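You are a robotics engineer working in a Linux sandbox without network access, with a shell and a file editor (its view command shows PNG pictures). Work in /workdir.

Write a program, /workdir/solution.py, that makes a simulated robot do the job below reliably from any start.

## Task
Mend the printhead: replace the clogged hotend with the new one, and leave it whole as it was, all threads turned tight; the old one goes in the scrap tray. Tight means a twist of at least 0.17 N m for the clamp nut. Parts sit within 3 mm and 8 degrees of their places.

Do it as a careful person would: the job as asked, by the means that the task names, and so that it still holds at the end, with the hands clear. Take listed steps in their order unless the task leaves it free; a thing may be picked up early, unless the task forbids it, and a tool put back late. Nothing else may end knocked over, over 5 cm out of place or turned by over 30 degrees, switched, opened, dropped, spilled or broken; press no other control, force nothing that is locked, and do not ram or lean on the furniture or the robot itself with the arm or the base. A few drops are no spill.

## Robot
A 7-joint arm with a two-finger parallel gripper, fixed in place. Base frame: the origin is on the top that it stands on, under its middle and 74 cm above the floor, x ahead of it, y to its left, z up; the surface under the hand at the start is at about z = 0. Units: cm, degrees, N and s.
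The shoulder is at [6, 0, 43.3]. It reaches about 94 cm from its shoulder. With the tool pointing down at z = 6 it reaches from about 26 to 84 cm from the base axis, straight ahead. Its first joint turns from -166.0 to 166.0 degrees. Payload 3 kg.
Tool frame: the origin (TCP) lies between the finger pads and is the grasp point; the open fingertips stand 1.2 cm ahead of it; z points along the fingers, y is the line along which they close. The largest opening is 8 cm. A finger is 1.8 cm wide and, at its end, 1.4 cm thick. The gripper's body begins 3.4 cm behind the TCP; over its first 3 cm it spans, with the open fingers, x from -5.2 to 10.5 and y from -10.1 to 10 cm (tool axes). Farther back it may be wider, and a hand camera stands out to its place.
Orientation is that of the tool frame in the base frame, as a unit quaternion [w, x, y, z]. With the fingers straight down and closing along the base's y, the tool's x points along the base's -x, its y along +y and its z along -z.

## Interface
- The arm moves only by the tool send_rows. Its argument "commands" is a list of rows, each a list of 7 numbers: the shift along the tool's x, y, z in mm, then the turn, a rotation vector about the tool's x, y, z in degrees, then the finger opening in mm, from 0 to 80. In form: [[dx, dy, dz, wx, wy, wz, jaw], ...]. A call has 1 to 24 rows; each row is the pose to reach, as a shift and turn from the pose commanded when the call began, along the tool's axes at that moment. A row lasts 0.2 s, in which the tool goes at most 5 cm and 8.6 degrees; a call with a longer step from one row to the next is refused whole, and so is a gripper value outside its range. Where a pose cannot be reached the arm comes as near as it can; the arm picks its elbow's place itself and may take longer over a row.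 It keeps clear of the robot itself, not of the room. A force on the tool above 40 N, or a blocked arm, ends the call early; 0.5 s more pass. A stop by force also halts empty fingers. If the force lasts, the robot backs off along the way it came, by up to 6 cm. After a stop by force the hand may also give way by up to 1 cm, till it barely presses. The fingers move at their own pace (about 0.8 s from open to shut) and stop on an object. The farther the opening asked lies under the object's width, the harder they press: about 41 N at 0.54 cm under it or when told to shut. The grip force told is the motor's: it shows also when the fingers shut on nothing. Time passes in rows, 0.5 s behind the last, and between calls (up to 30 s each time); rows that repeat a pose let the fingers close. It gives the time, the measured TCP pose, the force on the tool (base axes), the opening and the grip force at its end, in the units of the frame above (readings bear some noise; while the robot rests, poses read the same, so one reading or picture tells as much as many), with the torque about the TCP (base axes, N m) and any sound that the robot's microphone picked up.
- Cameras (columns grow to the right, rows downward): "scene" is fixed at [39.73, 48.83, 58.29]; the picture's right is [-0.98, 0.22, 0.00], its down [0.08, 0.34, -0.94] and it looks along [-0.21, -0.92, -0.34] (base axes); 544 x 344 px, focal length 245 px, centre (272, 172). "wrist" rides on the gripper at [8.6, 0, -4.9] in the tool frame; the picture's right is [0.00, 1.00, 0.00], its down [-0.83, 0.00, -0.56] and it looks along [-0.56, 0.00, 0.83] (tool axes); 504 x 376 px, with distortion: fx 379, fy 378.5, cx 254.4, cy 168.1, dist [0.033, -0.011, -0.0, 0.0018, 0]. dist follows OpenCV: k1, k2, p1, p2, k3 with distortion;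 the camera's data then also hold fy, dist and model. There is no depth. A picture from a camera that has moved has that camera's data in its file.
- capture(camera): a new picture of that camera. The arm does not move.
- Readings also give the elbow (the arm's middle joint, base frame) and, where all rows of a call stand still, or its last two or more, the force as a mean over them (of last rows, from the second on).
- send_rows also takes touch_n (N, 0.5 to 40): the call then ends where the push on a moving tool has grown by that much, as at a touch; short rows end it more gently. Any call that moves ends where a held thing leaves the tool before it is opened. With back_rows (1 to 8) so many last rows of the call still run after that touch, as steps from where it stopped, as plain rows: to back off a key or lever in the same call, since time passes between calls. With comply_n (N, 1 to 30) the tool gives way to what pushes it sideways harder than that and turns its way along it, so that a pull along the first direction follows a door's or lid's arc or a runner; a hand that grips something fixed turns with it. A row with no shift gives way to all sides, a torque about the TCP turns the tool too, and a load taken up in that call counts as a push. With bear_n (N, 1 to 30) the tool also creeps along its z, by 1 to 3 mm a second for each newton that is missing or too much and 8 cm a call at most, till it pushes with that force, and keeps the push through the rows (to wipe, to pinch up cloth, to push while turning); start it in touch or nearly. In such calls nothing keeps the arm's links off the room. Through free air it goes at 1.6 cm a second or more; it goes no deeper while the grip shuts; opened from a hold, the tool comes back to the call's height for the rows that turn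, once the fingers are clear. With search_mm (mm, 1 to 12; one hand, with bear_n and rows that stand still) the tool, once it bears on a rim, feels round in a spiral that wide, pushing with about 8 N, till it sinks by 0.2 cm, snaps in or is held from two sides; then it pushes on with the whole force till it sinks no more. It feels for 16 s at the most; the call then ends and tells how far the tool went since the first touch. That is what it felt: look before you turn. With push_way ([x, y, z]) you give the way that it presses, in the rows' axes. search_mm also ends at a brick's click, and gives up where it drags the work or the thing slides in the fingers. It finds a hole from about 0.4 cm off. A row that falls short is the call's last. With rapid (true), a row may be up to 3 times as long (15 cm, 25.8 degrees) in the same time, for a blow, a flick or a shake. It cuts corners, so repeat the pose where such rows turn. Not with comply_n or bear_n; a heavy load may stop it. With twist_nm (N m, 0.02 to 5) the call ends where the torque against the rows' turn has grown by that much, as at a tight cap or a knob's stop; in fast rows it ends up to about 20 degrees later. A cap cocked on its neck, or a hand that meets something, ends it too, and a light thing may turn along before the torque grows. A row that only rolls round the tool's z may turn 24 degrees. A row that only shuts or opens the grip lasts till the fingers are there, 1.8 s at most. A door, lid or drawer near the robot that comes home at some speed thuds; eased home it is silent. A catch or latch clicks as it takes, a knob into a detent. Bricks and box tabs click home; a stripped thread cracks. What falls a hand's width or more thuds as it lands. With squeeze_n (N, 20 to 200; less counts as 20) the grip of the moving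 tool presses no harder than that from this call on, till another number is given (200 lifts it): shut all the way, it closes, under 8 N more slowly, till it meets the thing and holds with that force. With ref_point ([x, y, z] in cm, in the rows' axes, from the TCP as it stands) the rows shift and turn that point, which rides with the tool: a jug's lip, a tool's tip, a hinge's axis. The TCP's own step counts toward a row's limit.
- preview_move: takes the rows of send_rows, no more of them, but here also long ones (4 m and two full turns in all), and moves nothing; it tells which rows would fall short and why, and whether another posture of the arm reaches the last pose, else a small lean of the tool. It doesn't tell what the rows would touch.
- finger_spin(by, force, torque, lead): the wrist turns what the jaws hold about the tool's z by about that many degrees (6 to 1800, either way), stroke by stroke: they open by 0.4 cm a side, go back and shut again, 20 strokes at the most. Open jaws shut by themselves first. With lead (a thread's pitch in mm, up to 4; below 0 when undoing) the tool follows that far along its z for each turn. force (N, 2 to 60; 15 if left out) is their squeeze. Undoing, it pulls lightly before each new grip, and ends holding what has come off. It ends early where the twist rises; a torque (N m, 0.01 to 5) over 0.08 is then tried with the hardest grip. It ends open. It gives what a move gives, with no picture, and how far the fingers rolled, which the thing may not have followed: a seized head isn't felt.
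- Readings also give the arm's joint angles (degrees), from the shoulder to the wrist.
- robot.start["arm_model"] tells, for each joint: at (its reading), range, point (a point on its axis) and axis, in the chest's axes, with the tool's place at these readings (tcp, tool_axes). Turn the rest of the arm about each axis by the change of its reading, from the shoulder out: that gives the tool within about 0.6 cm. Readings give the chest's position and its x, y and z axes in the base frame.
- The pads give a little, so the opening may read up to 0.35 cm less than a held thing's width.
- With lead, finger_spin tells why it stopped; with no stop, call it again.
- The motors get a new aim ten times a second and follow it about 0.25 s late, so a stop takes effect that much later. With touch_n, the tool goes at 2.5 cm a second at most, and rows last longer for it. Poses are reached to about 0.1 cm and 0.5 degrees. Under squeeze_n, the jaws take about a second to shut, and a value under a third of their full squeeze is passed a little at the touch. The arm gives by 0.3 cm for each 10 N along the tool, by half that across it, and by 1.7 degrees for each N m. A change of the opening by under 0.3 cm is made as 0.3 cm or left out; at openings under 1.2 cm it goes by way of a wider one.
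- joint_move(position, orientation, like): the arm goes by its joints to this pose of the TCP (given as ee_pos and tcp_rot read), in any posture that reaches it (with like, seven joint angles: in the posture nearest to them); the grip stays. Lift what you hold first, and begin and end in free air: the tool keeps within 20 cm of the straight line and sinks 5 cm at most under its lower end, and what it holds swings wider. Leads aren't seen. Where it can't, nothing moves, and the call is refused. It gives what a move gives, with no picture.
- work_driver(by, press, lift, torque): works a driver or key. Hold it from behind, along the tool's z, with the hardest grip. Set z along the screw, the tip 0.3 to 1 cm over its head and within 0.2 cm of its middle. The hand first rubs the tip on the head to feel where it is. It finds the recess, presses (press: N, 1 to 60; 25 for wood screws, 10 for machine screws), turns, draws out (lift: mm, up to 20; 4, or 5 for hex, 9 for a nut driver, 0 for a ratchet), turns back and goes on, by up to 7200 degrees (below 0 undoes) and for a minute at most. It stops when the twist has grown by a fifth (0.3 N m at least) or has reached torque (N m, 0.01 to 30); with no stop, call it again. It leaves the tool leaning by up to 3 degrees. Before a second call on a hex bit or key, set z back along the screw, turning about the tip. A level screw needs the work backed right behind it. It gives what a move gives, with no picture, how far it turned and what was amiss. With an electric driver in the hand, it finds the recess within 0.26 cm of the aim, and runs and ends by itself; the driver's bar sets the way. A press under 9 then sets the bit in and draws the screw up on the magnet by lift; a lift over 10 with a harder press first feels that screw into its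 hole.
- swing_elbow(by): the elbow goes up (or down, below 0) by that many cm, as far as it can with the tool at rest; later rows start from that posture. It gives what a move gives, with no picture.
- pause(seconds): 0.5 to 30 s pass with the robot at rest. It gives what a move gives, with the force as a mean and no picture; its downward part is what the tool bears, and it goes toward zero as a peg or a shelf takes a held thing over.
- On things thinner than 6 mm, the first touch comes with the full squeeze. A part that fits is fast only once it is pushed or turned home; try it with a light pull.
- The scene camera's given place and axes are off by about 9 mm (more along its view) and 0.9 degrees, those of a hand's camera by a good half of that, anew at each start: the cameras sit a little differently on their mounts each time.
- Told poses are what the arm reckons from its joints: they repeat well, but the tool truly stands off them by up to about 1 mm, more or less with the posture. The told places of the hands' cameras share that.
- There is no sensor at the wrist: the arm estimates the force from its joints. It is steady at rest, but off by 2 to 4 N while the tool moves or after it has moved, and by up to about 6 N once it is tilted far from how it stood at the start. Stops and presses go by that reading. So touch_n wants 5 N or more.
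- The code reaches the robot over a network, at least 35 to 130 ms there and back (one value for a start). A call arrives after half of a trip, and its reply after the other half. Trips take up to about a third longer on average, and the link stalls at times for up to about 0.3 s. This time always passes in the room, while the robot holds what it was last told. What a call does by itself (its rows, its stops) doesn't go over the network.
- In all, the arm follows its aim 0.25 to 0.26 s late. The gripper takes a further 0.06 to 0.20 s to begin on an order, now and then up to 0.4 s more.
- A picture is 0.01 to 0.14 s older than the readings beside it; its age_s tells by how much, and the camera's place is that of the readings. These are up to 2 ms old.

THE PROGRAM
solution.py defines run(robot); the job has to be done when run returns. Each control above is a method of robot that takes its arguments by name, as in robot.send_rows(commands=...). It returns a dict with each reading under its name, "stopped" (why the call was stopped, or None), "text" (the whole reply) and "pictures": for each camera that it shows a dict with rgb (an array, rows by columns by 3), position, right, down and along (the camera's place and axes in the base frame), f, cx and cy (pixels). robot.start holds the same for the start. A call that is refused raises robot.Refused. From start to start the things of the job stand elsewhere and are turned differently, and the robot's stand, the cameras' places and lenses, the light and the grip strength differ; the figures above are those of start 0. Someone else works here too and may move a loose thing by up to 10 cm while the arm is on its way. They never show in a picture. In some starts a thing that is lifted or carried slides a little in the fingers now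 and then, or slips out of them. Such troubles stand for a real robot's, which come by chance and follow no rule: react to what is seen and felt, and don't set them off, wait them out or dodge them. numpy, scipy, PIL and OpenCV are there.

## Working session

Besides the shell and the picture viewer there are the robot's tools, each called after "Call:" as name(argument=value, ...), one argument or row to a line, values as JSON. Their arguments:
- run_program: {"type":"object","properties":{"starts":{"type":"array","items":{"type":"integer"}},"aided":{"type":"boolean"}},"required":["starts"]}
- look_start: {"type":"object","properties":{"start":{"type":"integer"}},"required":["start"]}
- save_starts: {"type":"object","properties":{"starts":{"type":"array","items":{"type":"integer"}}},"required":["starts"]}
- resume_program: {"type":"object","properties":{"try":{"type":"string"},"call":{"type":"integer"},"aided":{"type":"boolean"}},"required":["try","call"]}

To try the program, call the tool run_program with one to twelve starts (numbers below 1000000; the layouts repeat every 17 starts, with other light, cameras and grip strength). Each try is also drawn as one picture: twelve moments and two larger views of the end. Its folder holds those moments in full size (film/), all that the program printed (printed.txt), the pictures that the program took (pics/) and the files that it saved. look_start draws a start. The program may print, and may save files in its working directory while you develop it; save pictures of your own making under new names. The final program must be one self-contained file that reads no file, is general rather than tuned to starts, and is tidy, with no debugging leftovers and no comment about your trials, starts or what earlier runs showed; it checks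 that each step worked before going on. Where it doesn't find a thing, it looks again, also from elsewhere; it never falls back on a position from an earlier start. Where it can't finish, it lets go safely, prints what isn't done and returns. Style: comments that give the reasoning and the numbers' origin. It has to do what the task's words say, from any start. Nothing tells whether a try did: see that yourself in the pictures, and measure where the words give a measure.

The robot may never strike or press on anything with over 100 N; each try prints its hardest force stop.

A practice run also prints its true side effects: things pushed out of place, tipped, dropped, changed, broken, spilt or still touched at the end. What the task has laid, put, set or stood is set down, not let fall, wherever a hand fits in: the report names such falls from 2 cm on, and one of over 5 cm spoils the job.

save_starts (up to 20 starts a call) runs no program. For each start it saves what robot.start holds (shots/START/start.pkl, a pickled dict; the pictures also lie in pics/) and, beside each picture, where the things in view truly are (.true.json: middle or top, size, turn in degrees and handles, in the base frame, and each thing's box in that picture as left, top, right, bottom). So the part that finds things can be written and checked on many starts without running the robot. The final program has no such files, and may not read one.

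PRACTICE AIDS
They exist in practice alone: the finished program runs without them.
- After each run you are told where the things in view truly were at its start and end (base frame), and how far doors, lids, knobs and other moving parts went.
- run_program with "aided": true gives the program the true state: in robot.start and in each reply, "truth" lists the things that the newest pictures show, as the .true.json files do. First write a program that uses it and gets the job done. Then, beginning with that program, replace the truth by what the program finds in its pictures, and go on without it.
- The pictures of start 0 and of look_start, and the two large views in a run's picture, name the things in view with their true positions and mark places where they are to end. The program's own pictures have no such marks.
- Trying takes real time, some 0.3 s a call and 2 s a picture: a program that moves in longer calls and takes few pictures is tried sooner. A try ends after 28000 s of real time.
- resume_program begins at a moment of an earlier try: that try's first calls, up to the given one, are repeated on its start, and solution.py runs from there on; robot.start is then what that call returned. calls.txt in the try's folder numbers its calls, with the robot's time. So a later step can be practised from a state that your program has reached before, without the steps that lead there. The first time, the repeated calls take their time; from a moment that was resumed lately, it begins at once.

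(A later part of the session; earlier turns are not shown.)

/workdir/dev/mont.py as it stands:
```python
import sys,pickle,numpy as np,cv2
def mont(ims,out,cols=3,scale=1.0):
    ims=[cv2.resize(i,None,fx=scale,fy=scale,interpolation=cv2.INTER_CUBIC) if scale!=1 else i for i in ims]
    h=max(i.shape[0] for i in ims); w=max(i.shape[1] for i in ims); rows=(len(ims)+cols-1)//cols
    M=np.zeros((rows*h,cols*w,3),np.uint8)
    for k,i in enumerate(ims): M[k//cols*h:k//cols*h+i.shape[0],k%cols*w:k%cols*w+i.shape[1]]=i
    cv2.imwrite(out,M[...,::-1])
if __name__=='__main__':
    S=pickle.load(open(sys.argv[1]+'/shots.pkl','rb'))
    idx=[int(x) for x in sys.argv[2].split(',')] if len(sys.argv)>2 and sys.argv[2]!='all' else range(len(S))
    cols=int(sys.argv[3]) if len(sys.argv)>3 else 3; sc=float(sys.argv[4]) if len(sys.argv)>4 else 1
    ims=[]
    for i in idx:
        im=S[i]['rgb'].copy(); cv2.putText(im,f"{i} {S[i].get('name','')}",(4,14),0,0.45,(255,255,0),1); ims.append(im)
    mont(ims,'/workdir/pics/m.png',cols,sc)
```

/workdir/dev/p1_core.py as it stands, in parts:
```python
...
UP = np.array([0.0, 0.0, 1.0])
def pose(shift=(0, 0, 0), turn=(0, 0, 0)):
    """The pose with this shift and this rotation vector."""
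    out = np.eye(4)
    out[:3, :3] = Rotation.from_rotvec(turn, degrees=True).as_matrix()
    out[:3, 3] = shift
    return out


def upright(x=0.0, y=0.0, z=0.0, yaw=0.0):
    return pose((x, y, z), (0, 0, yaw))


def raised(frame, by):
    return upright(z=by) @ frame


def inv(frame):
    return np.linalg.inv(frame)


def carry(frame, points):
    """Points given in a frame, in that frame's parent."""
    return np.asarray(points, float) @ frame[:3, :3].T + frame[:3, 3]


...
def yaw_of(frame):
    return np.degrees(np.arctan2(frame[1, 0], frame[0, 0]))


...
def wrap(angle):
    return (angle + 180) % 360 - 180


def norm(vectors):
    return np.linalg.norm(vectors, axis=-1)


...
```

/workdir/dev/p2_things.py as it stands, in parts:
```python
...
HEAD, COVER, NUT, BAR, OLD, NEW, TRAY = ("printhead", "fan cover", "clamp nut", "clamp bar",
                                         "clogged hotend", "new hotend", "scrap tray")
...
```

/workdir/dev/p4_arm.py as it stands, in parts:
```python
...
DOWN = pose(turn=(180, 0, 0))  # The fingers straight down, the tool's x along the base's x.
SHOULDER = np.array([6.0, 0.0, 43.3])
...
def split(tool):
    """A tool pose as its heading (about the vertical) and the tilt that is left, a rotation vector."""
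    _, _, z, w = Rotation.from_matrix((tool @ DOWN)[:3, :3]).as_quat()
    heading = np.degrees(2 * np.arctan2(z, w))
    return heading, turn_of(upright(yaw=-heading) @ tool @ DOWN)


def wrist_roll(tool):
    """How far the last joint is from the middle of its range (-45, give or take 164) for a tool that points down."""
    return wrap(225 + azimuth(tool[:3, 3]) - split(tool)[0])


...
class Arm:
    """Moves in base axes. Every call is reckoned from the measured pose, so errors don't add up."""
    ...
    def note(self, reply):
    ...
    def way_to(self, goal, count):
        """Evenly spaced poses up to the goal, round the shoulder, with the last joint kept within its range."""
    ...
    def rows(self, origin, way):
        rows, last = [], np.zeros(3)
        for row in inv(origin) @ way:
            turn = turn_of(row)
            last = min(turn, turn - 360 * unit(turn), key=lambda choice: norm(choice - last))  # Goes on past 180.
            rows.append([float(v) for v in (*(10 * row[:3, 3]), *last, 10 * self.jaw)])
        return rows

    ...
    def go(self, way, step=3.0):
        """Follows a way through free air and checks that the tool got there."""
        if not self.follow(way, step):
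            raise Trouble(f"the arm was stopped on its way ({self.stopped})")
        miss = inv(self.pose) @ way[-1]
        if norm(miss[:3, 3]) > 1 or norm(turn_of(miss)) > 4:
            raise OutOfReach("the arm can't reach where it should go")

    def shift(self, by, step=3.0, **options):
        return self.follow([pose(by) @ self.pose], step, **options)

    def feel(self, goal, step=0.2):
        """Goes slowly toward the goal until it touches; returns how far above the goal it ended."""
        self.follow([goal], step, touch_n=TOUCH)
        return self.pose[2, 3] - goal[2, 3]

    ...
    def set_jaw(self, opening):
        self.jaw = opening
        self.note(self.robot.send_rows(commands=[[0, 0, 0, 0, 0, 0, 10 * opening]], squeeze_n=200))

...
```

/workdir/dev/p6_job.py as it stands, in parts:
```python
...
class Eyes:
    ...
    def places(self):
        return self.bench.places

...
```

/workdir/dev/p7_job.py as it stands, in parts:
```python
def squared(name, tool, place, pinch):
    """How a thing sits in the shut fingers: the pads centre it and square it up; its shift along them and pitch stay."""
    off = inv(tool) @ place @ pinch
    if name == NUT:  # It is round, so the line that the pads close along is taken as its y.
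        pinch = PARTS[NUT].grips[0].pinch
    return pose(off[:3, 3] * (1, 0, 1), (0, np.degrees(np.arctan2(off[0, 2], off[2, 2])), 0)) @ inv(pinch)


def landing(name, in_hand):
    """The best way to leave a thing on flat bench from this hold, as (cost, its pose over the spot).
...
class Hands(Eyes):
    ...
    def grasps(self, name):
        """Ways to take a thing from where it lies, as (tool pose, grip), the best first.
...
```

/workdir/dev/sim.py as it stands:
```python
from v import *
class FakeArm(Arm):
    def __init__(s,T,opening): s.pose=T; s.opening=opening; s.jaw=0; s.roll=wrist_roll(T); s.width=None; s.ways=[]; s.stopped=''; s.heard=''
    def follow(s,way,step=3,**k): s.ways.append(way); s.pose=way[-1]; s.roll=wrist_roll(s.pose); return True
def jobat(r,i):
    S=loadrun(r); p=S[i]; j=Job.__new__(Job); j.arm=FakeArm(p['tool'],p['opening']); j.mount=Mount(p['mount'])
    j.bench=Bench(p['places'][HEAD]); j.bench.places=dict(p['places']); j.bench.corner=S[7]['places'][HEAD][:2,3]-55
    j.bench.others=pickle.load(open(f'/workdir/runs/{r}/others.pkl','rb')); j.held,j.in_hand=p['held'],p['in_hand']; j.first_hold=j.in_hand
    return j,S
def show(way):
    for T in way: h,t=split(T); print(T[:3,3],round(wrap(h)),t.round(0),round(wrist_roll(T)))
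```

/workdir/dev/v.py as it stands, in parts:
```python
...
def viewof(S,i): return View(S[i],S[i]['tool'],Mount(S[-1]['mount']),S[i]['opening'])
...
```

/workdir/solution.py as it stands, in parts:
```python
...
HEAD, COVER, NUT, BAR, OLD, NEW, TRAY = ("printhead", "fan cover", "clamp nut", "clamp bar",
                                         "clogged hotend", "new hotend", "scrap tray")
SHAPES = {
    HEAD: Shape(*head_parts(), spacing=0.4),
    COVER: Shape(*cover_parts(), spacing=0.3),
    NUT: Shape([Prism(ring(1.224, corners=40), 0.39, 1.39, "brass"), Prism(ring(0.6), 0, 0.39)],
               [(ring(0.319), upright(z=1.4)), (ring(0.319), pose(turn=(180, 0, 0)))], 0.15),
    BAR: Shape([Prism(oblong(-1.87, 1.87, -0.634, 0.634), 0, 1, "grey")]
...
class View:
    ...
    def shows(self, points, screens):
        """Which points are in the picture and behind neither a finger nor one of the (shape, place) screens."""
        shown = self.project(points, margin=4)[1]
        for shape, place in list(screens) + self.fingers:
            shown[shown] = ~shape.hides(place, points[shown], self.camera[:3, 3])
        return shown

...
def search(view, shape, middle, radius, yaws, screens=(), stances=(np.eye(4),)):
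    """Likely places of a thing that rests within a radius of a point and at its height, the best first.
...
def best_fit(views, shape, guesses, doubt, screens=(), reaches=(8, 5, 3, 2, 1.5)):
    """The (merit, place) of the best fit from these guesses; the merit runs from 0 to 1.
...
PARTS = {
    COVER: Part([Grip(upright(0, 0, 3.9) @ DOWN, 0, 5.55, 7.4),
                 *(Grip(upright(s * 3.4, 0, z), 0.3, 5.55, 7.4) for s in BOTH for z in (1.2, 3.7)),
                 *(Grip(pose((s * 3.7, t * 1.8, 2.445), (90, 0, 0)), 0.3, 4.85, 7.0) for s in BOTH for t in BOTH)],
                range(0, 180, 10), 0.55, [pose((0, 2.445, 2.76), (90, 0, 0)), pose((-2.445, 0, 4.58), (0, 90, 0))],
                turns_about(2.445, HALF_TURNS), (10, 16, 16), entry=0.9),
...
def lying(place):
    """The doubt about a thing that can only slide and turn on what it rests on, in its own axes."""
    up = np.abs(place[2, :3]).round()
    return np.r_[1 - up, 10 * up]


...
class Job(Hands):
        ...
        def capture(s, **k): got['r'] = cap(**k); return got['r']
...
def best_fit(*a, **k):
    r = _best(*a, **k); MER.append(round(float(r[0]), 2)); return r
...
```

Call:
run_program(
  starts=[100,101,102,103,104,105,106,107,108,109,110,111],
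  aided=true,
)

```text
start 100: the program ran to its end; ended at 378 s after 71 calls; force stops 0; side effects: none; picture: runs/026_start100/film.png
truly, at the start (base frame, cm): new hotend middle [22.4, -22.8, 1.1], turned 166.0 degrees; fan cover middle [40.0, -27.0, 5.1], turned 180.0 degrees; clogged hotend middle [40.0, -25.4, 3.3], turned 180.0 degrees; scrap tray top [69.0, -29.0, 0.4], turned 180.0 degrees; scrap tray middle [69.0, -29.0, 1.3], turned 180.0 degrees
truly, at the end (base frame, cm): new hotend middle [22.4, -22.8, 1.1], turned 166.0 degrees; clamp bar middle [40.0, -28.0, 4.6], turned -180.0 degrees; clamp nut middle [41.2, -30.0, 2.9], turned -165.0 degrees; fan cover middle [40.1, -7.0, 2.9], turned -90.0 degrees; clogged hotend middle [40.0, -25.3, 3.3], turned -180.0 degrees; scrap tray top [69.0, -29.0, 0.4], turned 180.0 degrees; printhead leaflet middle [44.9, -56.9, 13.3], turned 173.0 degrees; scrap tray middle [69.0, -29.0, 1.3], turned 180.0 degrees
plan ['remove:nutc', 'remove:barc']
survey [ 40.   -27.02] 179.84 new [ 17.6  -4.1   0.  -14. ] tray [-28.8   2.1   0.    0.2]
SLIP remove:nutc at [-2.1  1.8  7.5] 
 INSPECT #15 c60 clamp nut True 16 0.62 [-1.2  2.9  2.7] [-0.  -0.2  1. ] TRUE [-1.2  3.   2.9] tilt 180 vs 9
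 INSPECT #18 c67 clamp nut True 2 0.59 [-1.1  2.9  2.7] [ 0.  -0.2  1. ] TRUE [-1.2  3.   2.9] tilt 180 vs 9
Stopped, because the clamp nut can't be picked up. Not done: take out the clamp nut; take out the clamp bar; take out the clogged hotend; put in the new hotend; put in the clamp bar; put in the clamp nut; put in the fan cover.
twist [125.9  92.1]

start 101: the program ran to its end; ended at 1202 s after 397 calls; force stops 0; side effects: none; picture: runs/026_start101/film.png
truly, at the start (base frame, cm): new hotend middle [49.5, 9.4, 1.1], turned -159.0 degrees; fan cover middle [61.5, 16.3, 5.1], turned -135.0 degrees; clogged hotend middle [60.3, 17.4, 3.3], turned -135.0 degrees; scrap tray top [83.4, 35.4, 0.4], turned -135.0 degrees
truly, at the end (base frame, cm): 
ve:nutc #24 c116 -0.89
 INSPECT #27 c126 clamp nut True 3 0.57 [ 18.1 -10.1   0.7] [-0.  0.  1.] ok
 there #37 c168 new hotend False [0.0] [ -16.2   33.2    0.  -144.1]
 FIND #37 c168 new hotend False [0.59, 0.0, 0.0] 
 INSPECT #40 c175 new hotend False 16 0.08 [-16.2  33.2   1.1] [0. 0. 1.] TRUE [13.3 -3.7  1.1] tilt 90 vs 0
 INSPECT #44 c183 new hotend False 3 0.14 [-16.2  33.2   1.1] [0. 0. 1.] TRUE [13.3 -3.7  1.1] tilt 90 vs 0
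 INSPECT #51 c197 new hotend True 3 0.59 [13.3 -3.8  1.1] [-0.  0.  1.] ok
SLIP install:nutc at [ 8.7 -3.7  6.1] 
 INSPECT #70 c262 clamp nut True 2 0.51 [14.  -9.7  0.6] [-0. -0. -1.] 
 GRIP #70 c267 clamp nut True 2.34 lean [-0.  0. -0.] [0.   0.   0.89] 4.0
 NOT IN #70 c268 clamp nut [ 115.2 -105.8  -22.7 -178.    24.     2.6]
 DOWN install:nutc #70 c272 -0.93
 INSPECT #73 c280 clamp nut True 3 0.48 [18.  -8.   0.6] [-0. -0. -1.] ok
 GRIP #73 c285 clamp nut True 2.4 lean [ 0. -0.  0.] [0.   0.   0.89] 4.0
 NOT IN #73 c286 clamp nut [ 154.1  -89.5  -23.6 -178.4   23.1    3.3]
 DOWN install:nutc #73 c290 -0.99
 INSPECT #76 c298 clamp nut True 3 0.48 [18.  -8.   0.6] [-0. -0. -1.] ok
 GRIP #76 c303 clamp nut True 2.34 lean [-0. -0.  0.] [0.   0.   0.89] 4.0
 NOT IN #76 c304 clamp nut [ 154.4  -89.9  -23.1 -178.1   23.1    1.5]
 DOWN install:nutc #76 c308 -0.99
 INSPECT #79 c316 clamp nut True 3 0.47 [18.1 -8.   0.6] [-0. -0. -1.] ok
 GRIP #79 c321 clamp nut True 2.4 lean [-0.  0. -0.] [0.   0.   0.89] 4.0
 NOT IN #79 c322 clamp nut [ 155.   -89.7  -22.4 -178.1   23.3    2.5]
 DOWN install:nutc #79 c326 -0.9
 INSPECT #82 c337 clamp nut True 3 0.47 [18.1 -8.   0.7] [-0.  0. -1.] ok
 GRIP #82 c342 clamp nut True 2.34 lean [0. 0. 0.] [0.   0.   0.89] 4.0
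 NOT IN #82 c343 clamp nut [154.4 -89.8 -23.1 178.4 -23.7  -1.2]
 DOWN install:nutc #82 c347 -0.98
 INSPECT #85 c355 clamp nut True 3 0.48 [18.  -8.   0.6] [-0.  0. -1.] ok
 GRIP #85 c360 clamp nut True 2.4 lean [0. 0. 0.] [0.   0.   0.89] 4.0
 NOT IN #85 c361 clamp nut [ 154.2  -90.   -23.3 -178.5   22.9    2.6]
 DOWN install:nutc #85 c365 -0.95
 INSPECT #88 c373 clamp nut True 3 0.47 [18.  -7.9  0.7] [-0. -0. -1.] 
 GRIP #88 c378 clamp nut True 2.34 lean [-0.  0. -0.] [0.   0.   0.89] 4.0
 NOT IN #88 c379 clamp nut [ 153.6  -89.6  -22.8 -178.3   23.5    1.5]
 DOWN install:nutc #88 c383 -1.02
 INSPECT #91 c391 clamp nut True 3 0.49 [18.  -8.   0.6] [-0. -0. -1.] 
Stopped, because the clamp nut doesn't go home. Not done: put in the clamp nut; put in the fan cover.
twist [75.8 98.2]

start 102: the program ran to its end; ended at 964 s after 259 calls; force stops 0; side effects: none; picture: runs/026_start102/film.png
truly, at the start (base frame, cm): new hotend middle [42.4, -30.0, 1.1], turned -142.0 degrees; fan cover middle [55.0, -32.0, 5.1], turned 180.0 degrees; clogged hotend middle [55.0, -30.4, 3.3], turned 180.0 degrees; scrap tray top [84.0, -34.0, 0.4], turned 180.0 degrees; test cube middle [15.0, -66.0, 1.3], turned -160.0 degrees; test cube middle [9.0, -63.0, 1.3], turned -115.0 degrees; printed pot middle [-1.0, -67.0, 3.5], turned 180.0 degrees
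truly, at the end (base frame, cm): new hotend middle [55.0, -30.3, 3.3], turned -90.0 degrees; fan cover middle [55.0, -32.0, 5.1], turned 180.0 degrees; clogged hotend middle [82.8, -34.1, 1.5], turned 25.0 degrees; scrap tray top [84.1, -34.1, 0.4], turned -180.0 degrees; printhead leaflet middle [61.9, -54.9, 13.3], turned -173.0 degrees; scrap tray middle [84.1, -34.1, 1.3], turned -180.0 degrees
plan ['install:nutc', 'install:hotn']
survey [ 55.   -32.03] -179.88 new [12.6 -2.   0.  37.5] tray [-28.8   2.2   0.    0.1]
 seated #10 c34 clamp nut True [0.51, 0.55]
  PREVIEW 1 scrap (row 11: the arm is stretched; short by 1.1 cm and 0.0 degrees; no cle
 INSPECT #22 c96 clogged hotend True 3 0.32 [-28.6   2.4   0.9] [-0.3 -0.1  1. ] TRUE [-27.8   2.2   1.5] tilt 90 vs 18
SLIP install:hotn at [11.1 -1.5  3.7] 
 INSPECT #31 c123 new hotend True 2 0.57 [10.3 -2.8  1.1] [-0.  0.  1.] ok
 insert hotn c137 1.08
 IN #35 c138 new hotend [-0.1 -1.1 -0.  -0.8  0.7 -0.5]
SLIP install:nutc at [-10.2   0.3   3.9] 
 INSPECT #50 c187 clamp nut True 2 0.63 [-12.1   0.1   0.7] [-0.  0.  1.] ok
 HELD #57 c220 clamp nut hand [-0.7 -0.   0.4  0.  -0.   0. ] first [ 0.4  0.   0.4  0.  -0.  -0. ]
The new hotend is in, the clamp is tight, the cover is on and the old hotend lies in the tray.
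twist [55.4 51.8]

start 103: the program ran to its end; ended at 945 s after 276 calls; force stops 0; side effects: none; picture: runs/026_start103/film.png
truly, at the start (base frame, cm): new hotend middle [21.2, 36.5, 1.1], turned -114.0 degrees; fan cover middle [22.0, 50.0, 5.1], turned -90.0 degrees; clogged hotend middle [20.4, 50.0, 3.3], turned -90.0 degrees; scrap tray top [24.0, 79.0, 0.4], turned -90.0 degrees
truly, at the end (base frame, cm): new hotend middle [20.4, 50.0, 3.3], turned -90.0 degrees; fan cover middle [22.0, 50.0, 5.1], turned -90.0 degrees; clogged hotend middle [24.0, 77.7, 1.5], turned -54.0 degrees; scrap tray top [24.0, 79.0, 0.4], turned -90.0 degrees; printhead leaflet middle [44.3, 42.5, 13.3], turned -100.0 degrees; scrap tray middle [24.0, 79.0, 1.3], turned -90.0 degrees
plan ['remove:hotc', 'install:covf']
survey [22.05 49.93] -90.09 new [ 13.5  -0.8   0.  -23.3] tray [ -28.6    2.2    0.  -179.7]
 HELD #8 c25 fan cover hand [ 1.5  0.1  0.6  0.  -0.  -0. ] first [-0.1  0.   0.6  0.  -0.  -0. ]
SLIP remove:hotc at [-5.5 -0.3  7.2] 
 INSPECT #24 c98 clogged hotend True 2 0.57 [-11.6  -2.5   1.1] [0. 0. 1.] ok
 GRIP #26 c106 clogged hotend True 2.07 lean [ 0. -0. -0.] [0.  1.3 1.1] 3.6
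 GRIP #32 c130 new hotend True 2.07 lean [-0.  0.  0.] [0.  1.3 1.1] 3.8
 NOT IN #32 c131 new hotend [135.7   8.4  -7.3   0.    0.1 -24. ]
 insert nutc c194 1.07
 IN #48 c195 clamp nut [ 0.9 -0.4  6.6  0.1  0.8 -0.3]
SLIP install:covf at [-1.  -9.3  8.9] 
 INSPECT #59 c238 fan cover True 2 0.7 [ -0.4 -12.6   3. ] [-0.  0.  1.] ok
 IN #64 c255 fan cover [ 0.8 -0.4  1.5  0.3  0.6  0.1]
The new hotend is in, the clamp is tight, the cover is on and the old hotend lies in the tray.
twist [82.8 72.1]

start 104: the program ran to its end; ended at 1023 s after 280 calls; force stops 0; side effects: none; picture: runs/026_start104/film.png
truly, at the start (base frame, cm): new hotend middle [25.3, 31.4, 1.1], turned -117.0 degrees; fan cover middle [40.3, 37.5, 5.1], turned -135.0 degrees; clogged hotend middle [39.1, 38.6, 3.3], turned -135.0 degrees; scrap tray top [62.2, 56.6, 0.4], turned -135.0 degrees; printhead leaflet middle [66.4, 25.1, 13.3], turned -124.0 degrees; test cube middle [36.1, -14.8, 1.3], turned -115.0 degrees; test cube middle [29.7, -17.0, 1.3], turned -70.0 degrees
truly, at the end (base frame, cm): new hotend middle [39.1, 38.7, 3.3], turned -135.0 degrees; fan cover middle [40.3, 37.5, 5.1], turned -135.0 degrees; clogged hotend middle [61.5, 55.8, 1.5], turned 137.0 degrees; scrap tray top [62.3, 56.6, 0.4], turned -135.0 degrees; printhead leaflet middle [66.4, 25.1, 13.3], turned -124.0 degrees; scrap tray middle [62.3, 56.6, 1.3], turned -135.0 degrees
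plan ['remove:barc', 'install:barc']
survey [40.3  37.47] -134.95 new [14.9 -6.4  0.  17.6] tray [ -28.9    2.1    0.  -179.9]
SLIP remove:barc at [-14.4  -0.    3. ] 
 INSPECT #21 c83 clamp bar True 2 0.62 [-13.3   0.    0.5] [-0.  0.  1.] ok
SLIP install:barc at [-3.3  0.9  8.3] 
 INSPECT #45 c173 clamp bar True 2 0.61 [-13.2   3.    0.5] [-0.  0.  1.] ok
 there #59 c231 fan cover False [0.01] [ -0.1 -20.    0.   29.7]
 there #60 c233 fan cover False [0.03] [ -0.1 -20.    0.   29.7]
 FIND #60 c233 fan cover False [0.01, 0.03, 0.34] 
 INSPECT #66 c246 fan cover True 2 0.75 [ -2.  -27.9   3. ] [-0.  0.  1.] ok
The new hotend is in, the clamp is tight, the cover is on and the old hotend lies in the tray.
twist [78.6 70.6]

start 105: the program ran to its end; ended at 390 s after 85 calls; force stops 0; side effects: none; picture: runs/026_start105/film.png
truly, at the start (base frame, cm): new hotend middle [50.1, 10.0, 1.1], turned -108.0 degrees; fan cover middle [61.5, 16.3, 5.1], turned -135.0 degrees; clogged hotend middle [60.3, 17.4, 3.3], turned -135.0 degrees; scrap tray top [83.4, 35.4, 0.4], turned -135.0 degrees
truly, at the end (base frame, cm): new hotend middle [50.1, 10.0, 1.1], turned -108.0 degrees; clamp bar middle [61.5, 0.4, 0.8], turned 179.0 degrees; clamp nut middle [71.6, 23.4, 0.7], turned -167.0 degrees; fan cover middle [47.3, 30.4, 2.9], turned -135.0 degrees; clogged hotend middle [60.3, 17.5, 3.3], turned -135.0 degrees; scrap tray top [83.4, 35.4, 0.4], turned -135.0 degrees; printhead leaflet middle [73.3, -10.5, 13.3], turned -137.0 degrees
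plan ['remove:barc', 'remove:hotc']
survey [61.4  16.35] -134.74 new [12.3 -3.7  0.  29.8] tray [ -28.6    2.1    0.  -179.9]
 HELD #11 c39 clamp nut hand [-1.5  0.2  0.4 -0.   0.2 -0. ] first [ 0.1  0.   0.4 -0.   0.2  0. ]
SLIP remove:barc at [6.9 4.2 7.2] 
 INSPECT #21 c81 clamp bar True 2 0.67 [11.2 11.1  0.6] [-0.   1.   0.2] TRUE [11.3 11.3  0.8] tilt 90 vs 80
Stopped, because the clamp bar can't be picked up. Not done: take out the clamp bar; take out the clogged hotend; put in the new hotend; put in the clamp bar; put in the clamp nut; put in the fan cover.
twist [57.5 60.4]

start 106: the program ran to its end; ended at 363 s after 69 calls; force stops 0; side effects: none; picture: runs/026_start106/film.png
truly, at the start (base frame, cm): new hotend middle [21.7, 36.8, 1.1], turned -59.0 degrees; fan cover middle [27.0, 50.0, 5.1], turned -90.0 degrees; clogged hotend middle [25.4, 50.0, 3.3], turned -90.0 degrees; scrap tray top [29.0, 79.0, 0.4], turned -90.0 degrees
truly, at the end (base frame, cm): new hotend middle [21.7, 35.3, 1.1], turned -72.0 degrees; clamp bar middle [28.0, 50.0, 4.6], turned -90.0 degrees; clamp nut middle [20.6, 37.2, 1.4], turned -103.0 degrees; fan cover middle [7.0, 52.0, 2.9], turned -60.0 degrees; clogged hotend middle [25.4, 50.0, 3.3], turned -90.0 degrees; scrap tray top [29.0, 79.0, 0.4], turned -90.0 degrees; printhead leaflet middle [55.2, 56.4, 13.3], turned -95.0 degrees
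plan ['remove:hotc', 'install:nutc']
survey [27.02 49.96] -89.92 new [13.2 -5.3  0.  31.7] tray [ -28.8    2.2    0.  -179.9]
  STOP remove:nutc/park/go c50 [29.34, 44.17, 6.69] [-2.0, 0.2, 0.1] stopped in row 10: the held thing left the tool; the command
 INSPECT #15 c59 clamp nut False 16 0.32 [5.8 2.4 5.9] [0. 0. 1.] TRUE [12.8 -6.4  1.4] tilt 122 vs 0
 INSPECT #19 c67 clamp nut True 3 0.56 [13.1 -6.2  1. ] [ 1.   0.  -0.3] TRUE [12.8 -6.4  1.4] tilt 122 vs 105
Stopped, because the clamp nut can't be picked up. Not done: take out the clamp nut; take out the clamp bar; take out the clogged hotend; put in the new hotend; put in the clamp bar; put in the clamp nut; put in the fan cover.
twist [72.3 69.2]

start 107: the program ran to its end; ended at 506 s after 130 calls; force stops 1, the hardest at 40 N; side effects: none; picture: runs/026_start107/film.png
truly, at the start (base frame, cm): new hotend middle [44.7, 3.7, 1.1], turned -161.0 degrees; fan cover middle [54.4, 16.3, 5.1], turned -135.0 degrees; clogged hotend middle [53.3, 17.4, 3.3], turned -135.0 degrees; scrap tray top [76.4, 35.4, 0.4], turned -135.0 degrees
truly, at the end (base frame, cm): new hotend middle [48.5, 8.9, 1.1], turned -143.0 degrees; clamp bar middle [68.5, 21.9, 0.5], turned 165.0 degrees; fan cover middle [40.4, 30.5, 2.9], turned -105.0 degrees; clogged hotend middle [75.3, 34.6, 1.5], turned 71.0 degrees; scrap tray top [76.4, 35.4, 0.4], turned -135.0 degrees; printhead leaflet middle [73.5, -4.3, 13.3], turned -126.0 degrees
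plan ['install:hotn', 'install:barc']
survey [54.53 16.24] -135.37 new [ 15.9   2.    0.  -26.3] tray [ -28.7    2.1    0.  -179.8]
  STOP remove:barc/close_on:barc c63 [55.64, 15.99, 5.69] [0.6, -0.8, 2.0] stopped in row 1: the force on the tool passed its limit at 
SLIP install:hotn at [7.2 1.2 8.1] 
 INSPECT #31 c123 new hotend True 2 0.62 [9.4 1.  1.1] [-0.  0.  1.] ok
Stopped, because the new hotend can't be picked up. Not done: put in the new hotend; put in the clamp bar; put in the clamp nut; put in the fan cover.
twist [74.2 67.1]

start 108: the program ran to its end; ended at 943 s after 280 calls; force stops 0; side effects: none; picture: runs/026_start108/film.png
truly, at the start (base frame, cm): new hotend middle [37.2, 5.8, 1.1], turned -117.0 degrees; fan cover middle [54.4, 16.3, 5.1], turned -135.0 degrees; clogged hotend middle [53.3, 17.4, 3.3], turned -135.0 degrees; scrap tray top [76.4, 35.4, 0.4], turned -135.0 degrees; test cube middle [50.2, -36.1, 1.3], turned -115.0 degrees; printhead leaflet middle [65.6, -3.8, 13.3], turned -140.0 degrees; test cube middle [43.8, -38.2, 1.3], turned -70.0 degrees; printed pot middle [39.6, -48.1, 3.5], turned -135.0 degrees
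truly, at the end (base frame, cm): new hotend middle [53.3, 17.5, 3.3], turned -135.0 degrees; fan cover middle [54.4, 16.3, 5.1], turned -135.0 degrees; clogged hotend middle [74.7, 34.5, 1.5], turned -108.0 degrees; scrap tray top [76.4, 35.4, 0.4], turned -135.0 degrees; printhead leaflet middle [65.6, -3.8, 13.3], turned -140.0 degrees; scrap tray middle [76.4, 35.4, 1.3], turned -135.0 degrees
plan ['remove:hotc', 'install:nutc']
survey [54.44 16.26] -135.06 new [19.5 -4.8  0.  18.2] tray [ -28.7    2.1    0.  -179.8]
SLIP remove:hotc at [-7.9  0.1  6.7] 
 INSPECT #24 c98 clogged hotend True 2 0.63 [-11.    0.6   1.1] [-0.  0.  1.] ok
 GRIP #26 c107 clogged hotend True 2.06 lean [ 0.  6. -0.] [0.  0.4 1.1] 3.6
SLIP install:nutc at [-2.4 -0.2  7.7] 
 INSPECT #46 c182 clamp nut False 16 0.13 [-2.4 -0.3  6.7] [-0.  0.  1.] TRUE [ -8.9 -21.7   1.3] tilt 90 vs 0
 INSPECT #50 c190 clamp nut True 3 0.51 [ -8.9 -21.7   1.3] [ 1. -0.  0.] ok
 GRIP #50 c195 clamp nut True 2.36 lean [ -0. -54.  -0.] [0.   0.   0.89] 4.0
 NOT IN #50 c196 clamp nut [-108.6 -223.5  -23.8   20.4  -88.2   20.5]
 DOWN install:nutc #50 c201 -0.99
 INSPECT #53 c210 clamp nut True 3 0.65 [-20.1 -18.    0.7] [-0.  0.  1.] ok
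The new hotend is in, the clamp is tight, the cover is on and the old hotend lies in the tray.
twist [81.1 67.1]

start 109: the program ran to its end; ended at 934 s after 264 calls; force stops 0; side effects: none; picture: runs/026_start109/film.png
truly, at the start (base frame, cm): new hotend middle [43.7, 12.0, 1.1], turned -122.0 degrees; fan cover middle [58.0, 19.8, 5.1], turned -135.0 degrees; clogged hotend middle [56.8, 21.0, 3.3], turned -135.0 degrees; scrap tray top [79.9, 38.9, 0.4], turned -135.0 degrees
truly, at the end (base frame, cm): new hotend middle [56.8, 20.9, 3.3], turned -134.0 degrees; fan cover middle [58.0, 19.8, 5.1], turned -135.0 degrees; clogged hotend middle [77.8, 38.0, 1.5], turned 119.0 degrees; scrap tray top [79.9, 38.9, 0.4], turned -135.0 degrees; printhead leaflet middle [74.5, 0.4, 13.3], turned -149.0 degrees; scrap tray middle [79.9, 38.9, 1.3], turned -135.0 degrees
plan ['install:barc', 'remove:barc']
survey [58.07 19.76] -134.58 new [15.6 -4.5  0.  13.4] tray [ -28.6    2.2    0.  -179.9]
 GRIP #11 c42 clamp nut True 2.4 lean [-1.  1.  0.] [0.   0.   0.89] 4.0
SLIP remove:barc at [-14.2  -6.5   4.4] 
 INSPECT #20 c79 clamp bar True 2 0.66 [-11.8  -4.9   0.5] [-0.  0.  1.] ok
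 GRIP #22 c87 clamp bar True 1.39 lean [0. 0. 0.] [-2.6  0.   0.7] 3.0
 insert hotn c138 1.11
 IN #34 c139 new hotend [ 0.8 -1.1  0.4 -0.8 -0.   1.2]
SLIP install:barc at [-13.7  -7.3   3.9] 
 INSPECT #44 c169 clamp bar True 2 0.65 [-15.2  -9.4   0.5] [-0.  0.  1.] ok
 there #51 c193 clamp nut False [0.0] [-11.9  -1.8   0.   -0.1]
 FIND #51 c193 clamp nut True [0.79, 0.0, 0.73] [-11.7   3.7   0.    0. ]
 there #59 c229 fan cover True [0.51] [ -0.  -19.9   0.    0.7]
 IN #62 c241 fan cover [ 1.4 -0.5  1.7  0.9  0.4  0.2]
The new hotend is in, the clamp is tight, the cover is on and the old hotend lies in the tray.
twist [63.6 49.3]

start 110: the program ran to its end; ended at 386 s after 94 calls; force stops 0; side effects: none; picture: runs/026_start110/film.png
truly, at the start (base frame, cm): new hotend middle [28.2, -31.0, 1.1], turned 155.0 degrees; fan cover middle [50.0, -22.0, 5.1], turned 180.0 degrees; clogged hotend middle [50.0, -20.4, 3.3], turned 180.0 degrees; scrap tray top [79.0, -24.0, 0.4], turned 180.0 degrees
truly, at the end (base frame, cm): new hotend middle [28.2, -30.7, 1.1], turned 150.0 degrees; clamp bar middle [50.0, -23.0, 4.6], turned 180.0 degrees; clamp nut middle [31.7, -11.7, 0.7], turned -1.0 degrees; fan cover middle [50.1, -2.1, 2.9], turned -150.0 degrees; clogged hotend middle [50.0, -20.4, 3.3], turned 180.0 degrees; scrap tray top [79.0, -24.0, 0.4], turned 180.0 degrees; printhead leaflet middle [54.6, -48.9, 13.3], turned -172.0 degrees; scrap tray middle [79.0, -24.0, 1.3], turned 180.0 degrees
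plan ['install:barc', 'remove:nutc']
survey [ 50.01 -21.98] -179.96 new [ 21.7   9.    0.  -24.4] tray [-28.6   2.1   0.    0.4]
SLIP remove:nutc at [3.8 1.5 8.4] 
 INSPECT #15 c58 clamp nut False 16 0.14 [3.8 1.5 7.6] [-0. -0.  1.] TRUE [23.8 12.6  1.4] tilt 101 vs 1
 INSPECT #19 c66 clamp nut True 3 0.53 [23.7 12.5  1.4] [ 1.   0.  -0.2] ok
 GRIP #19 c71 clamp nut True 2.38 lean [-0. 36.  0.] [0.   0.   0.89] 4.0
 DOWN remove:nutc #19 c77 -0.97
  REACH remove:nutc/park/inspect:nutc/go [36.68, -14.56, 13.9] [-68.1, 37.6, 54.5, 142.7, 110.6, -32.4, -208.6] ['out of reach, approached as far as the arm can: row 12 (row 12: joint 6, 7 at its end (1 is at the shoulder); short by 0.1 cm and 6.0 degrees)']
 INSPECT #22 c87 clamp nut True 3 0.68 [ 18.3 -10.3   0.7] [-0.  0.  1.] ok
  REACH remove:barc/seated:barc/go [46.2, -19.71, 13.81] [-41.3, 40.0, 21.5, 111.3, 154.0, -32.8, -209.6] ['out of reach, approached as far as the arm can: row 10 (row 10: joint 6, 7 at its end (1 is at the shoulder); short by 0.8 cm and 3.0 degrees)']
  REACH remove:barc/go [48.83, -21.75, 10.25] [-34.7, 47.4, 11.7, 100.7, 164.1, -32.6, -202.7] ['out of reach, approached as far as the arm can: row 5 (row 5: joint 5, 6 at its end (1 is at the shoulder); short by 1.7 cm and 6.0 degrees)']
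Stopped, because the arm can't reach where it should go. Not done: take out the clamp bar; take out the clogged hotend; put in the new hotend; put in the clamp bar; put in the clamp nut; put in the fan cover.
  REACH  [48.7, -21.71, 12.02] [-35.4, 44.6, 12.5, 102.7, 163.8, -32.8, -202.3] ['out of reach, approached as far as the arm can: row 2 (row 2: joint 5, 6 at its end (1 is at the shoulder); short by 2.0 cm and 1.0 degrees)']
twist [124. 154.]

start 111: the program ran to its end; ended at 882 s after 260 calls; force stops 0; side effects: none; picture: runs/026_start111/film.png
truly, at the start (base frame, cm): new hotend middle [35.0, -9.3, 1.1], turned -163.0 degrees; fan cover middle [47.4, 9.2, 5.1], turned -135.0 degrees; clogged hotend middle [46.2, 10.4, 3.3], turned -135.0 degrees; scrap tray top [69.3, 28.3, 0.4], turned -135.0 degrees; printhead leaflet middle [58.7, -12.8, 13.3], turned -130.0 degrees; test cube middle [43.1, -43.1, 1.3], turned -115.0 degrees
truly, at the end (base frame, cm): new hotend middle [46.2, 10.4, 3.3], turned 135.0 degrees; fan cover middle [47.4, 9.2, 5.1], turned -135.0 degrees; clogged hotend middle [69.1, 28.0, 1.5], turned -156.0 degrees; scrap tray top [69.3, 28.3, 0.4], turned -135.0 degrees; printhead leaflet middle [58.7, -12.8, 13.3], turned -130.0 degrees; scrap tray middle [69.3, 28.3, 1.3], turned -135.0 degrees
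plan ['remove:nutc', 'install:hotn']
survey [47.38  9.23] -134.72 new [ 21.8   4.3   0.  -29. ] tray [ -28.6    2.2    0.  -179.8]
SLIP remove:nutc at [11.5 -2.7  4.3] 
 INSPECT #15 c61 clamp nut True 16 0.62 [ 9.6 -2.   0.7] [-0.2 -0.1  1. ] TRUE [ 9.8 -2.   0.7] tilt 0 vs 15
 INSPECT #18 c68 clamp nut True 2 0.61 [ 9.7 -1.9  0.7] [-0.  0.  1.] ok
SLIP install:hotn at [7.5 2.6 8.2] 
 INSPECT #40 c150 new hotend True 2 0.55 [19.4  2.   1.1] [-0.  0.  1.] ok
 insert hotn c165 1.06
 IN #44 c166 new hotend [ 0.1  0.8 -0.1 -0.2 -0.2  0.1]
The new hotend is in, the clamp is tight, the cover is on and the old hotend lies in the tray.
twist [130.5 112.8]
```

```bash
cd /workdir/dev; cat > why.py <<'E'
from sim import *
def why(r,i,n,top=4,use=-1):
    j,S=jobat(r,i); j.held=None
    if use is not None and i==-1: pass
    H=j.places[HEAD]; t=time.time(); G=j.grasps(n)
    print(r,n,len(G),round(time.time()-t,1),'s','at',(inv(H)@j.places[n])[:3,3],'yaw',round(yaw_of(inv(H)@j.places[n])),'up',j.places[n][2,:3],'r',round(norm((j.places[n][:3,3]-SHOULDER)[:2])))
    for tool,grip in G[:top]:
        ih=squared(n,tool,j.places[n],grip.pinch); c,rest=landing(n,ih)
        print('  ',(inv(H)@tool)[:3,3],round(wrap(split(tool)[0]-yaw_of(H))),split(tool)[1].round(0),'roll',round(wrist_roll(tool)),grip.pinch[:3,3],round(grip.jaw,1),round(c,1),rest[2,:3])
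    return j,S
E
python3 - <<'E'
from why import *
why('026_start101',-1,NUT,6)
why('026_start103',31,NEW)
j,S=why('026_start107',-1,NEW)
j,S=why('026_start105',-1,BAR)
j,S=why('026_start106',-1,NUT)
E
sed -n 58,66p /workdir/runs/026_start107/calls.txt; python3 v.py 026_start107:14,15,32+026_start105:20+026_start106:18+026_start100:17 3 1
```

```text
026_start101 clamp nut 238 1.6 s at [18.02 -8.01  1.32] yaw -120 up [-0.01  0.   -1.  ] r 38
   [18.03 -8.    1.3 ] 60 [-0.  0.  0.] roll -47 [0.   0.   0.89] 4.0 16.2 [-0.01 -0.   -1.  ]
   [18.03 -8.    1.3 ] 75 [-0. -0.  0.] roll -62 [0.   0.   0.89] 4.0 16.2 [-0.01 -0.   -1.  ]
   [18.03 -8.    1.3 ] 45 [-0. -0.  0.] roll -32 [0.   0.   0.89] 4.0 16.2 [-0.01 -0.   -1.  ]
   [18.03 -8.    1.3 ] 90 [-0. -0.  0.] roll -77 [0.   0.   0.89] 4.0 16.2 [-0.01 -0.   -1.  ]
   [18.03 -8.    1.3 ] 30 [-0. -0.  0.] roll -17 [0.   0.   0.89] 4.0 16.1 [-0.01 -0.   -1.  ]
   [18.03 -8.    1.3 ] 15 [-0. -0.  0.] roll -2 [0.   0.   0.89] 4.0 16.1 [-0.01 -0.   -1.  ]
026_start103 new hotend 4 0.2 s at [13.54 -0.89  0.  ] yaw -23 up [-0.  0.  1.] r 39
   [14.06  0.3   1.9 ] -113 [-0.  0.  0.] roll 134 [0.  1.3 1.1] 3.8 0.0 [0. 0. 1.]
   [13.89 -0.08  1.85] -113 [-0. -6. -0.] roll 135 [0.  0.4 1.1] 3.8 0.2 [0. 0. 1.]
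   [14.09  0.38  1.9 ] -113 [-0. -6. -0.] roll 134 [0.  1.3 1.1] 3.8 0.2 [0. 0. 1.]
   [14.18  0.59  1.94] -113 [-0.  6.  0.] roll 133 [0.  1.3 1.1] 3.8 0.2 [ 0. -0.  1.]
026_start107 new hotend 0 0.2 s at [9.41 1.04 0.  ] yaw -8 up [-0.  0.  1.] r 44
026_start105 clamp bar 0 0.2 s at [11.59 11.58  0.71] yaw -46 up [0.01 1.   0.04] r 56
026_start106 clamp nut 282 1.0 s at [5.83 2.37 5.18] yaw -169 up [0.   0.01 1.  ] r 50
   [5.83 2.37 6.73] 161 [-0. -0.  0.] roll -143 [0.   0.   0.89] 4.0 0.0 [-0. -0.  1.]
   [5.83 2.37 6.73] -139 [-0. -0.  0.] roll 157 [0.   0.   0.89] 4.0 0.0 [ 0. -0.  1.]
   [5.83 2.37 6.73] 146 [-0.  0.  0.] roll -128 [0.   0.   0.89] 4.0 0.0 [-0. -0.  1.]
   [5.83 2.37 6.73] -124 [-0.  0.  0.] roll 142 [0.   0.   0.89] 4.0 0.0 [ 0. -0.  1.]
58 302.2 s send_rows
59 302.3 s capture
60 305.5 s send_rows
61 306.4 s send_rows
62 308.6 s send_rows
63 309.6 s send_rows
64 309.7 s capture
65 313.1 s send_rows
66 314.6 s preview_move
```

View /workdir/pics/m.png

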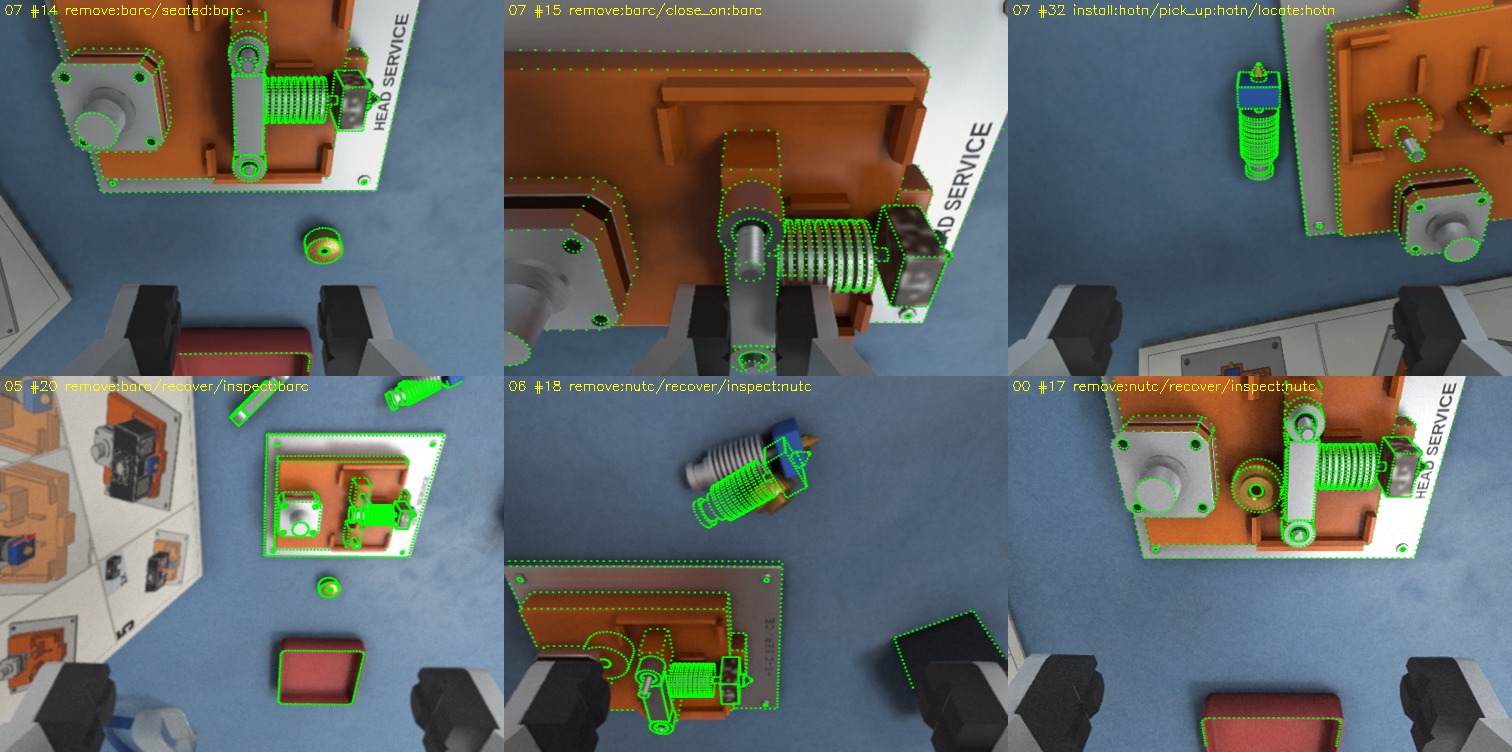

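```bash
cd /workdir/dev; cat > probe.py <<'E'
def run(robot):
    a=Arm(robot); a.set_jaw(0)
    def nut():
        return [(o['centre'],o['tilt']) for o in robot.capture(camera='wrist')['truth'] if o['name']=='clamp nut']
    T=upright(41.2,-30.0,4.8,90)@DOWN
    if abs(wrist_roll(T))>120: T=upright(41.2,-30.0,4.8,-90)@DOWN
    a.go(a.way_to(raised(T,8),8)); print(nut())
    a.go([raised(T,1.5)]); print(a.feel(raised(T,-0.5),0.1),a.push)
    way=[pose((-0.15*k,0,0))@a.pose for k in range(1,9)]
    r=robot.send_rows(commands=a.rows(a.pose,way),bear_n=6); a.note(r); print(r['ee_pos'],r['contact_force'],r['stopped'])
    a.shift(UP*9); print(nut())
E
cat p1_core.py p4_arm.py probe.py > ../solution.py; tail -6 /workdir/runs/026_start100/calls.txt
python3 - <<'E'
from sim import *
j,S=jobat('026_start101',7)
views=[viewof(S,i) for i in range(1,7)]
H=j.places[HEAD]; j.bench.places={k:v for k,v in j.places.items() if k not in (NEW,TRAY)}
shape,part,screens=SHAPES[NEW],PARTS[NEW],j.bench.screens(NEW)
for k,view in enumerate(views):
    g=search(view,shape,H[:3,3],45,part.yaws,screens); m,p=best_fit([view],shape,g,lying(np.eye(4)),screens)
    if p is None: continue
    print(k,round(m,2),(inv(H)@p)[:3,3],[(i,round(best_fit([o],shape,[p],lying(p)/5,screens)[0],2)) for i,o in enumerate(views) if o is not view and o.shows(carry(p,shape.corners),screens).mean()>.9])
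E
```

```text
66 351.8 s send_rows
67 351.9 s capture
68 355.4 s send_rows
69 355.5 s capture
70 376.0 s send_rows
71 377.8 s send_rows
0 0.46 [13.3  -3.64  0.  ] [(3, np.float64(0.61)), (4, np.float64(0.44))]
1 0.62 [13.35 -3.69  0.  ] [(0, np.float64(0.46)), (3, np.float64(0.6)), (4, np.float64(0.45))]
3 0.6 [13.38 -3.64  0.  ] [(0, np.float64(0.47)), (4, np.float64(0.44))]
4 0.44 [13.29 -3.56  0.  ] [(0, np.float64(0.47)), (3, np.float64(0.6))]
```

Call:
resume_program(
  try="026_start100",
  call=66,
  aided=true,
)

```text
start 100: the program ran to its end; ended at 367 s after 8 calls; force stops 0; side effects: none; picture: runs/027_start100/film.png
truly, at the start (base frame, cm): new hotend middle [22.4, -22.8, 1.1], turned 166.0 degrees; fan cover middle [40.0, -27.0, 5.1], turned 180.0 degrees; clogged hotend middle [40.0, -25.4, 3.3], turned 180.0 degrees; scrap tray top [69.0, -29.0, 0.4], turned 180.0 degrees; scrap tray middle [69.0, -29.0, 1.3], turned 180.0 degrees
truly, at the end (base frame, cm): 
[([41.2, -30.0, 2.9], 180)]
0.5700000000000003 1.8
[40.09, -30.04, 4.86] [0.7, 1.5, 7.2] None
[]
```

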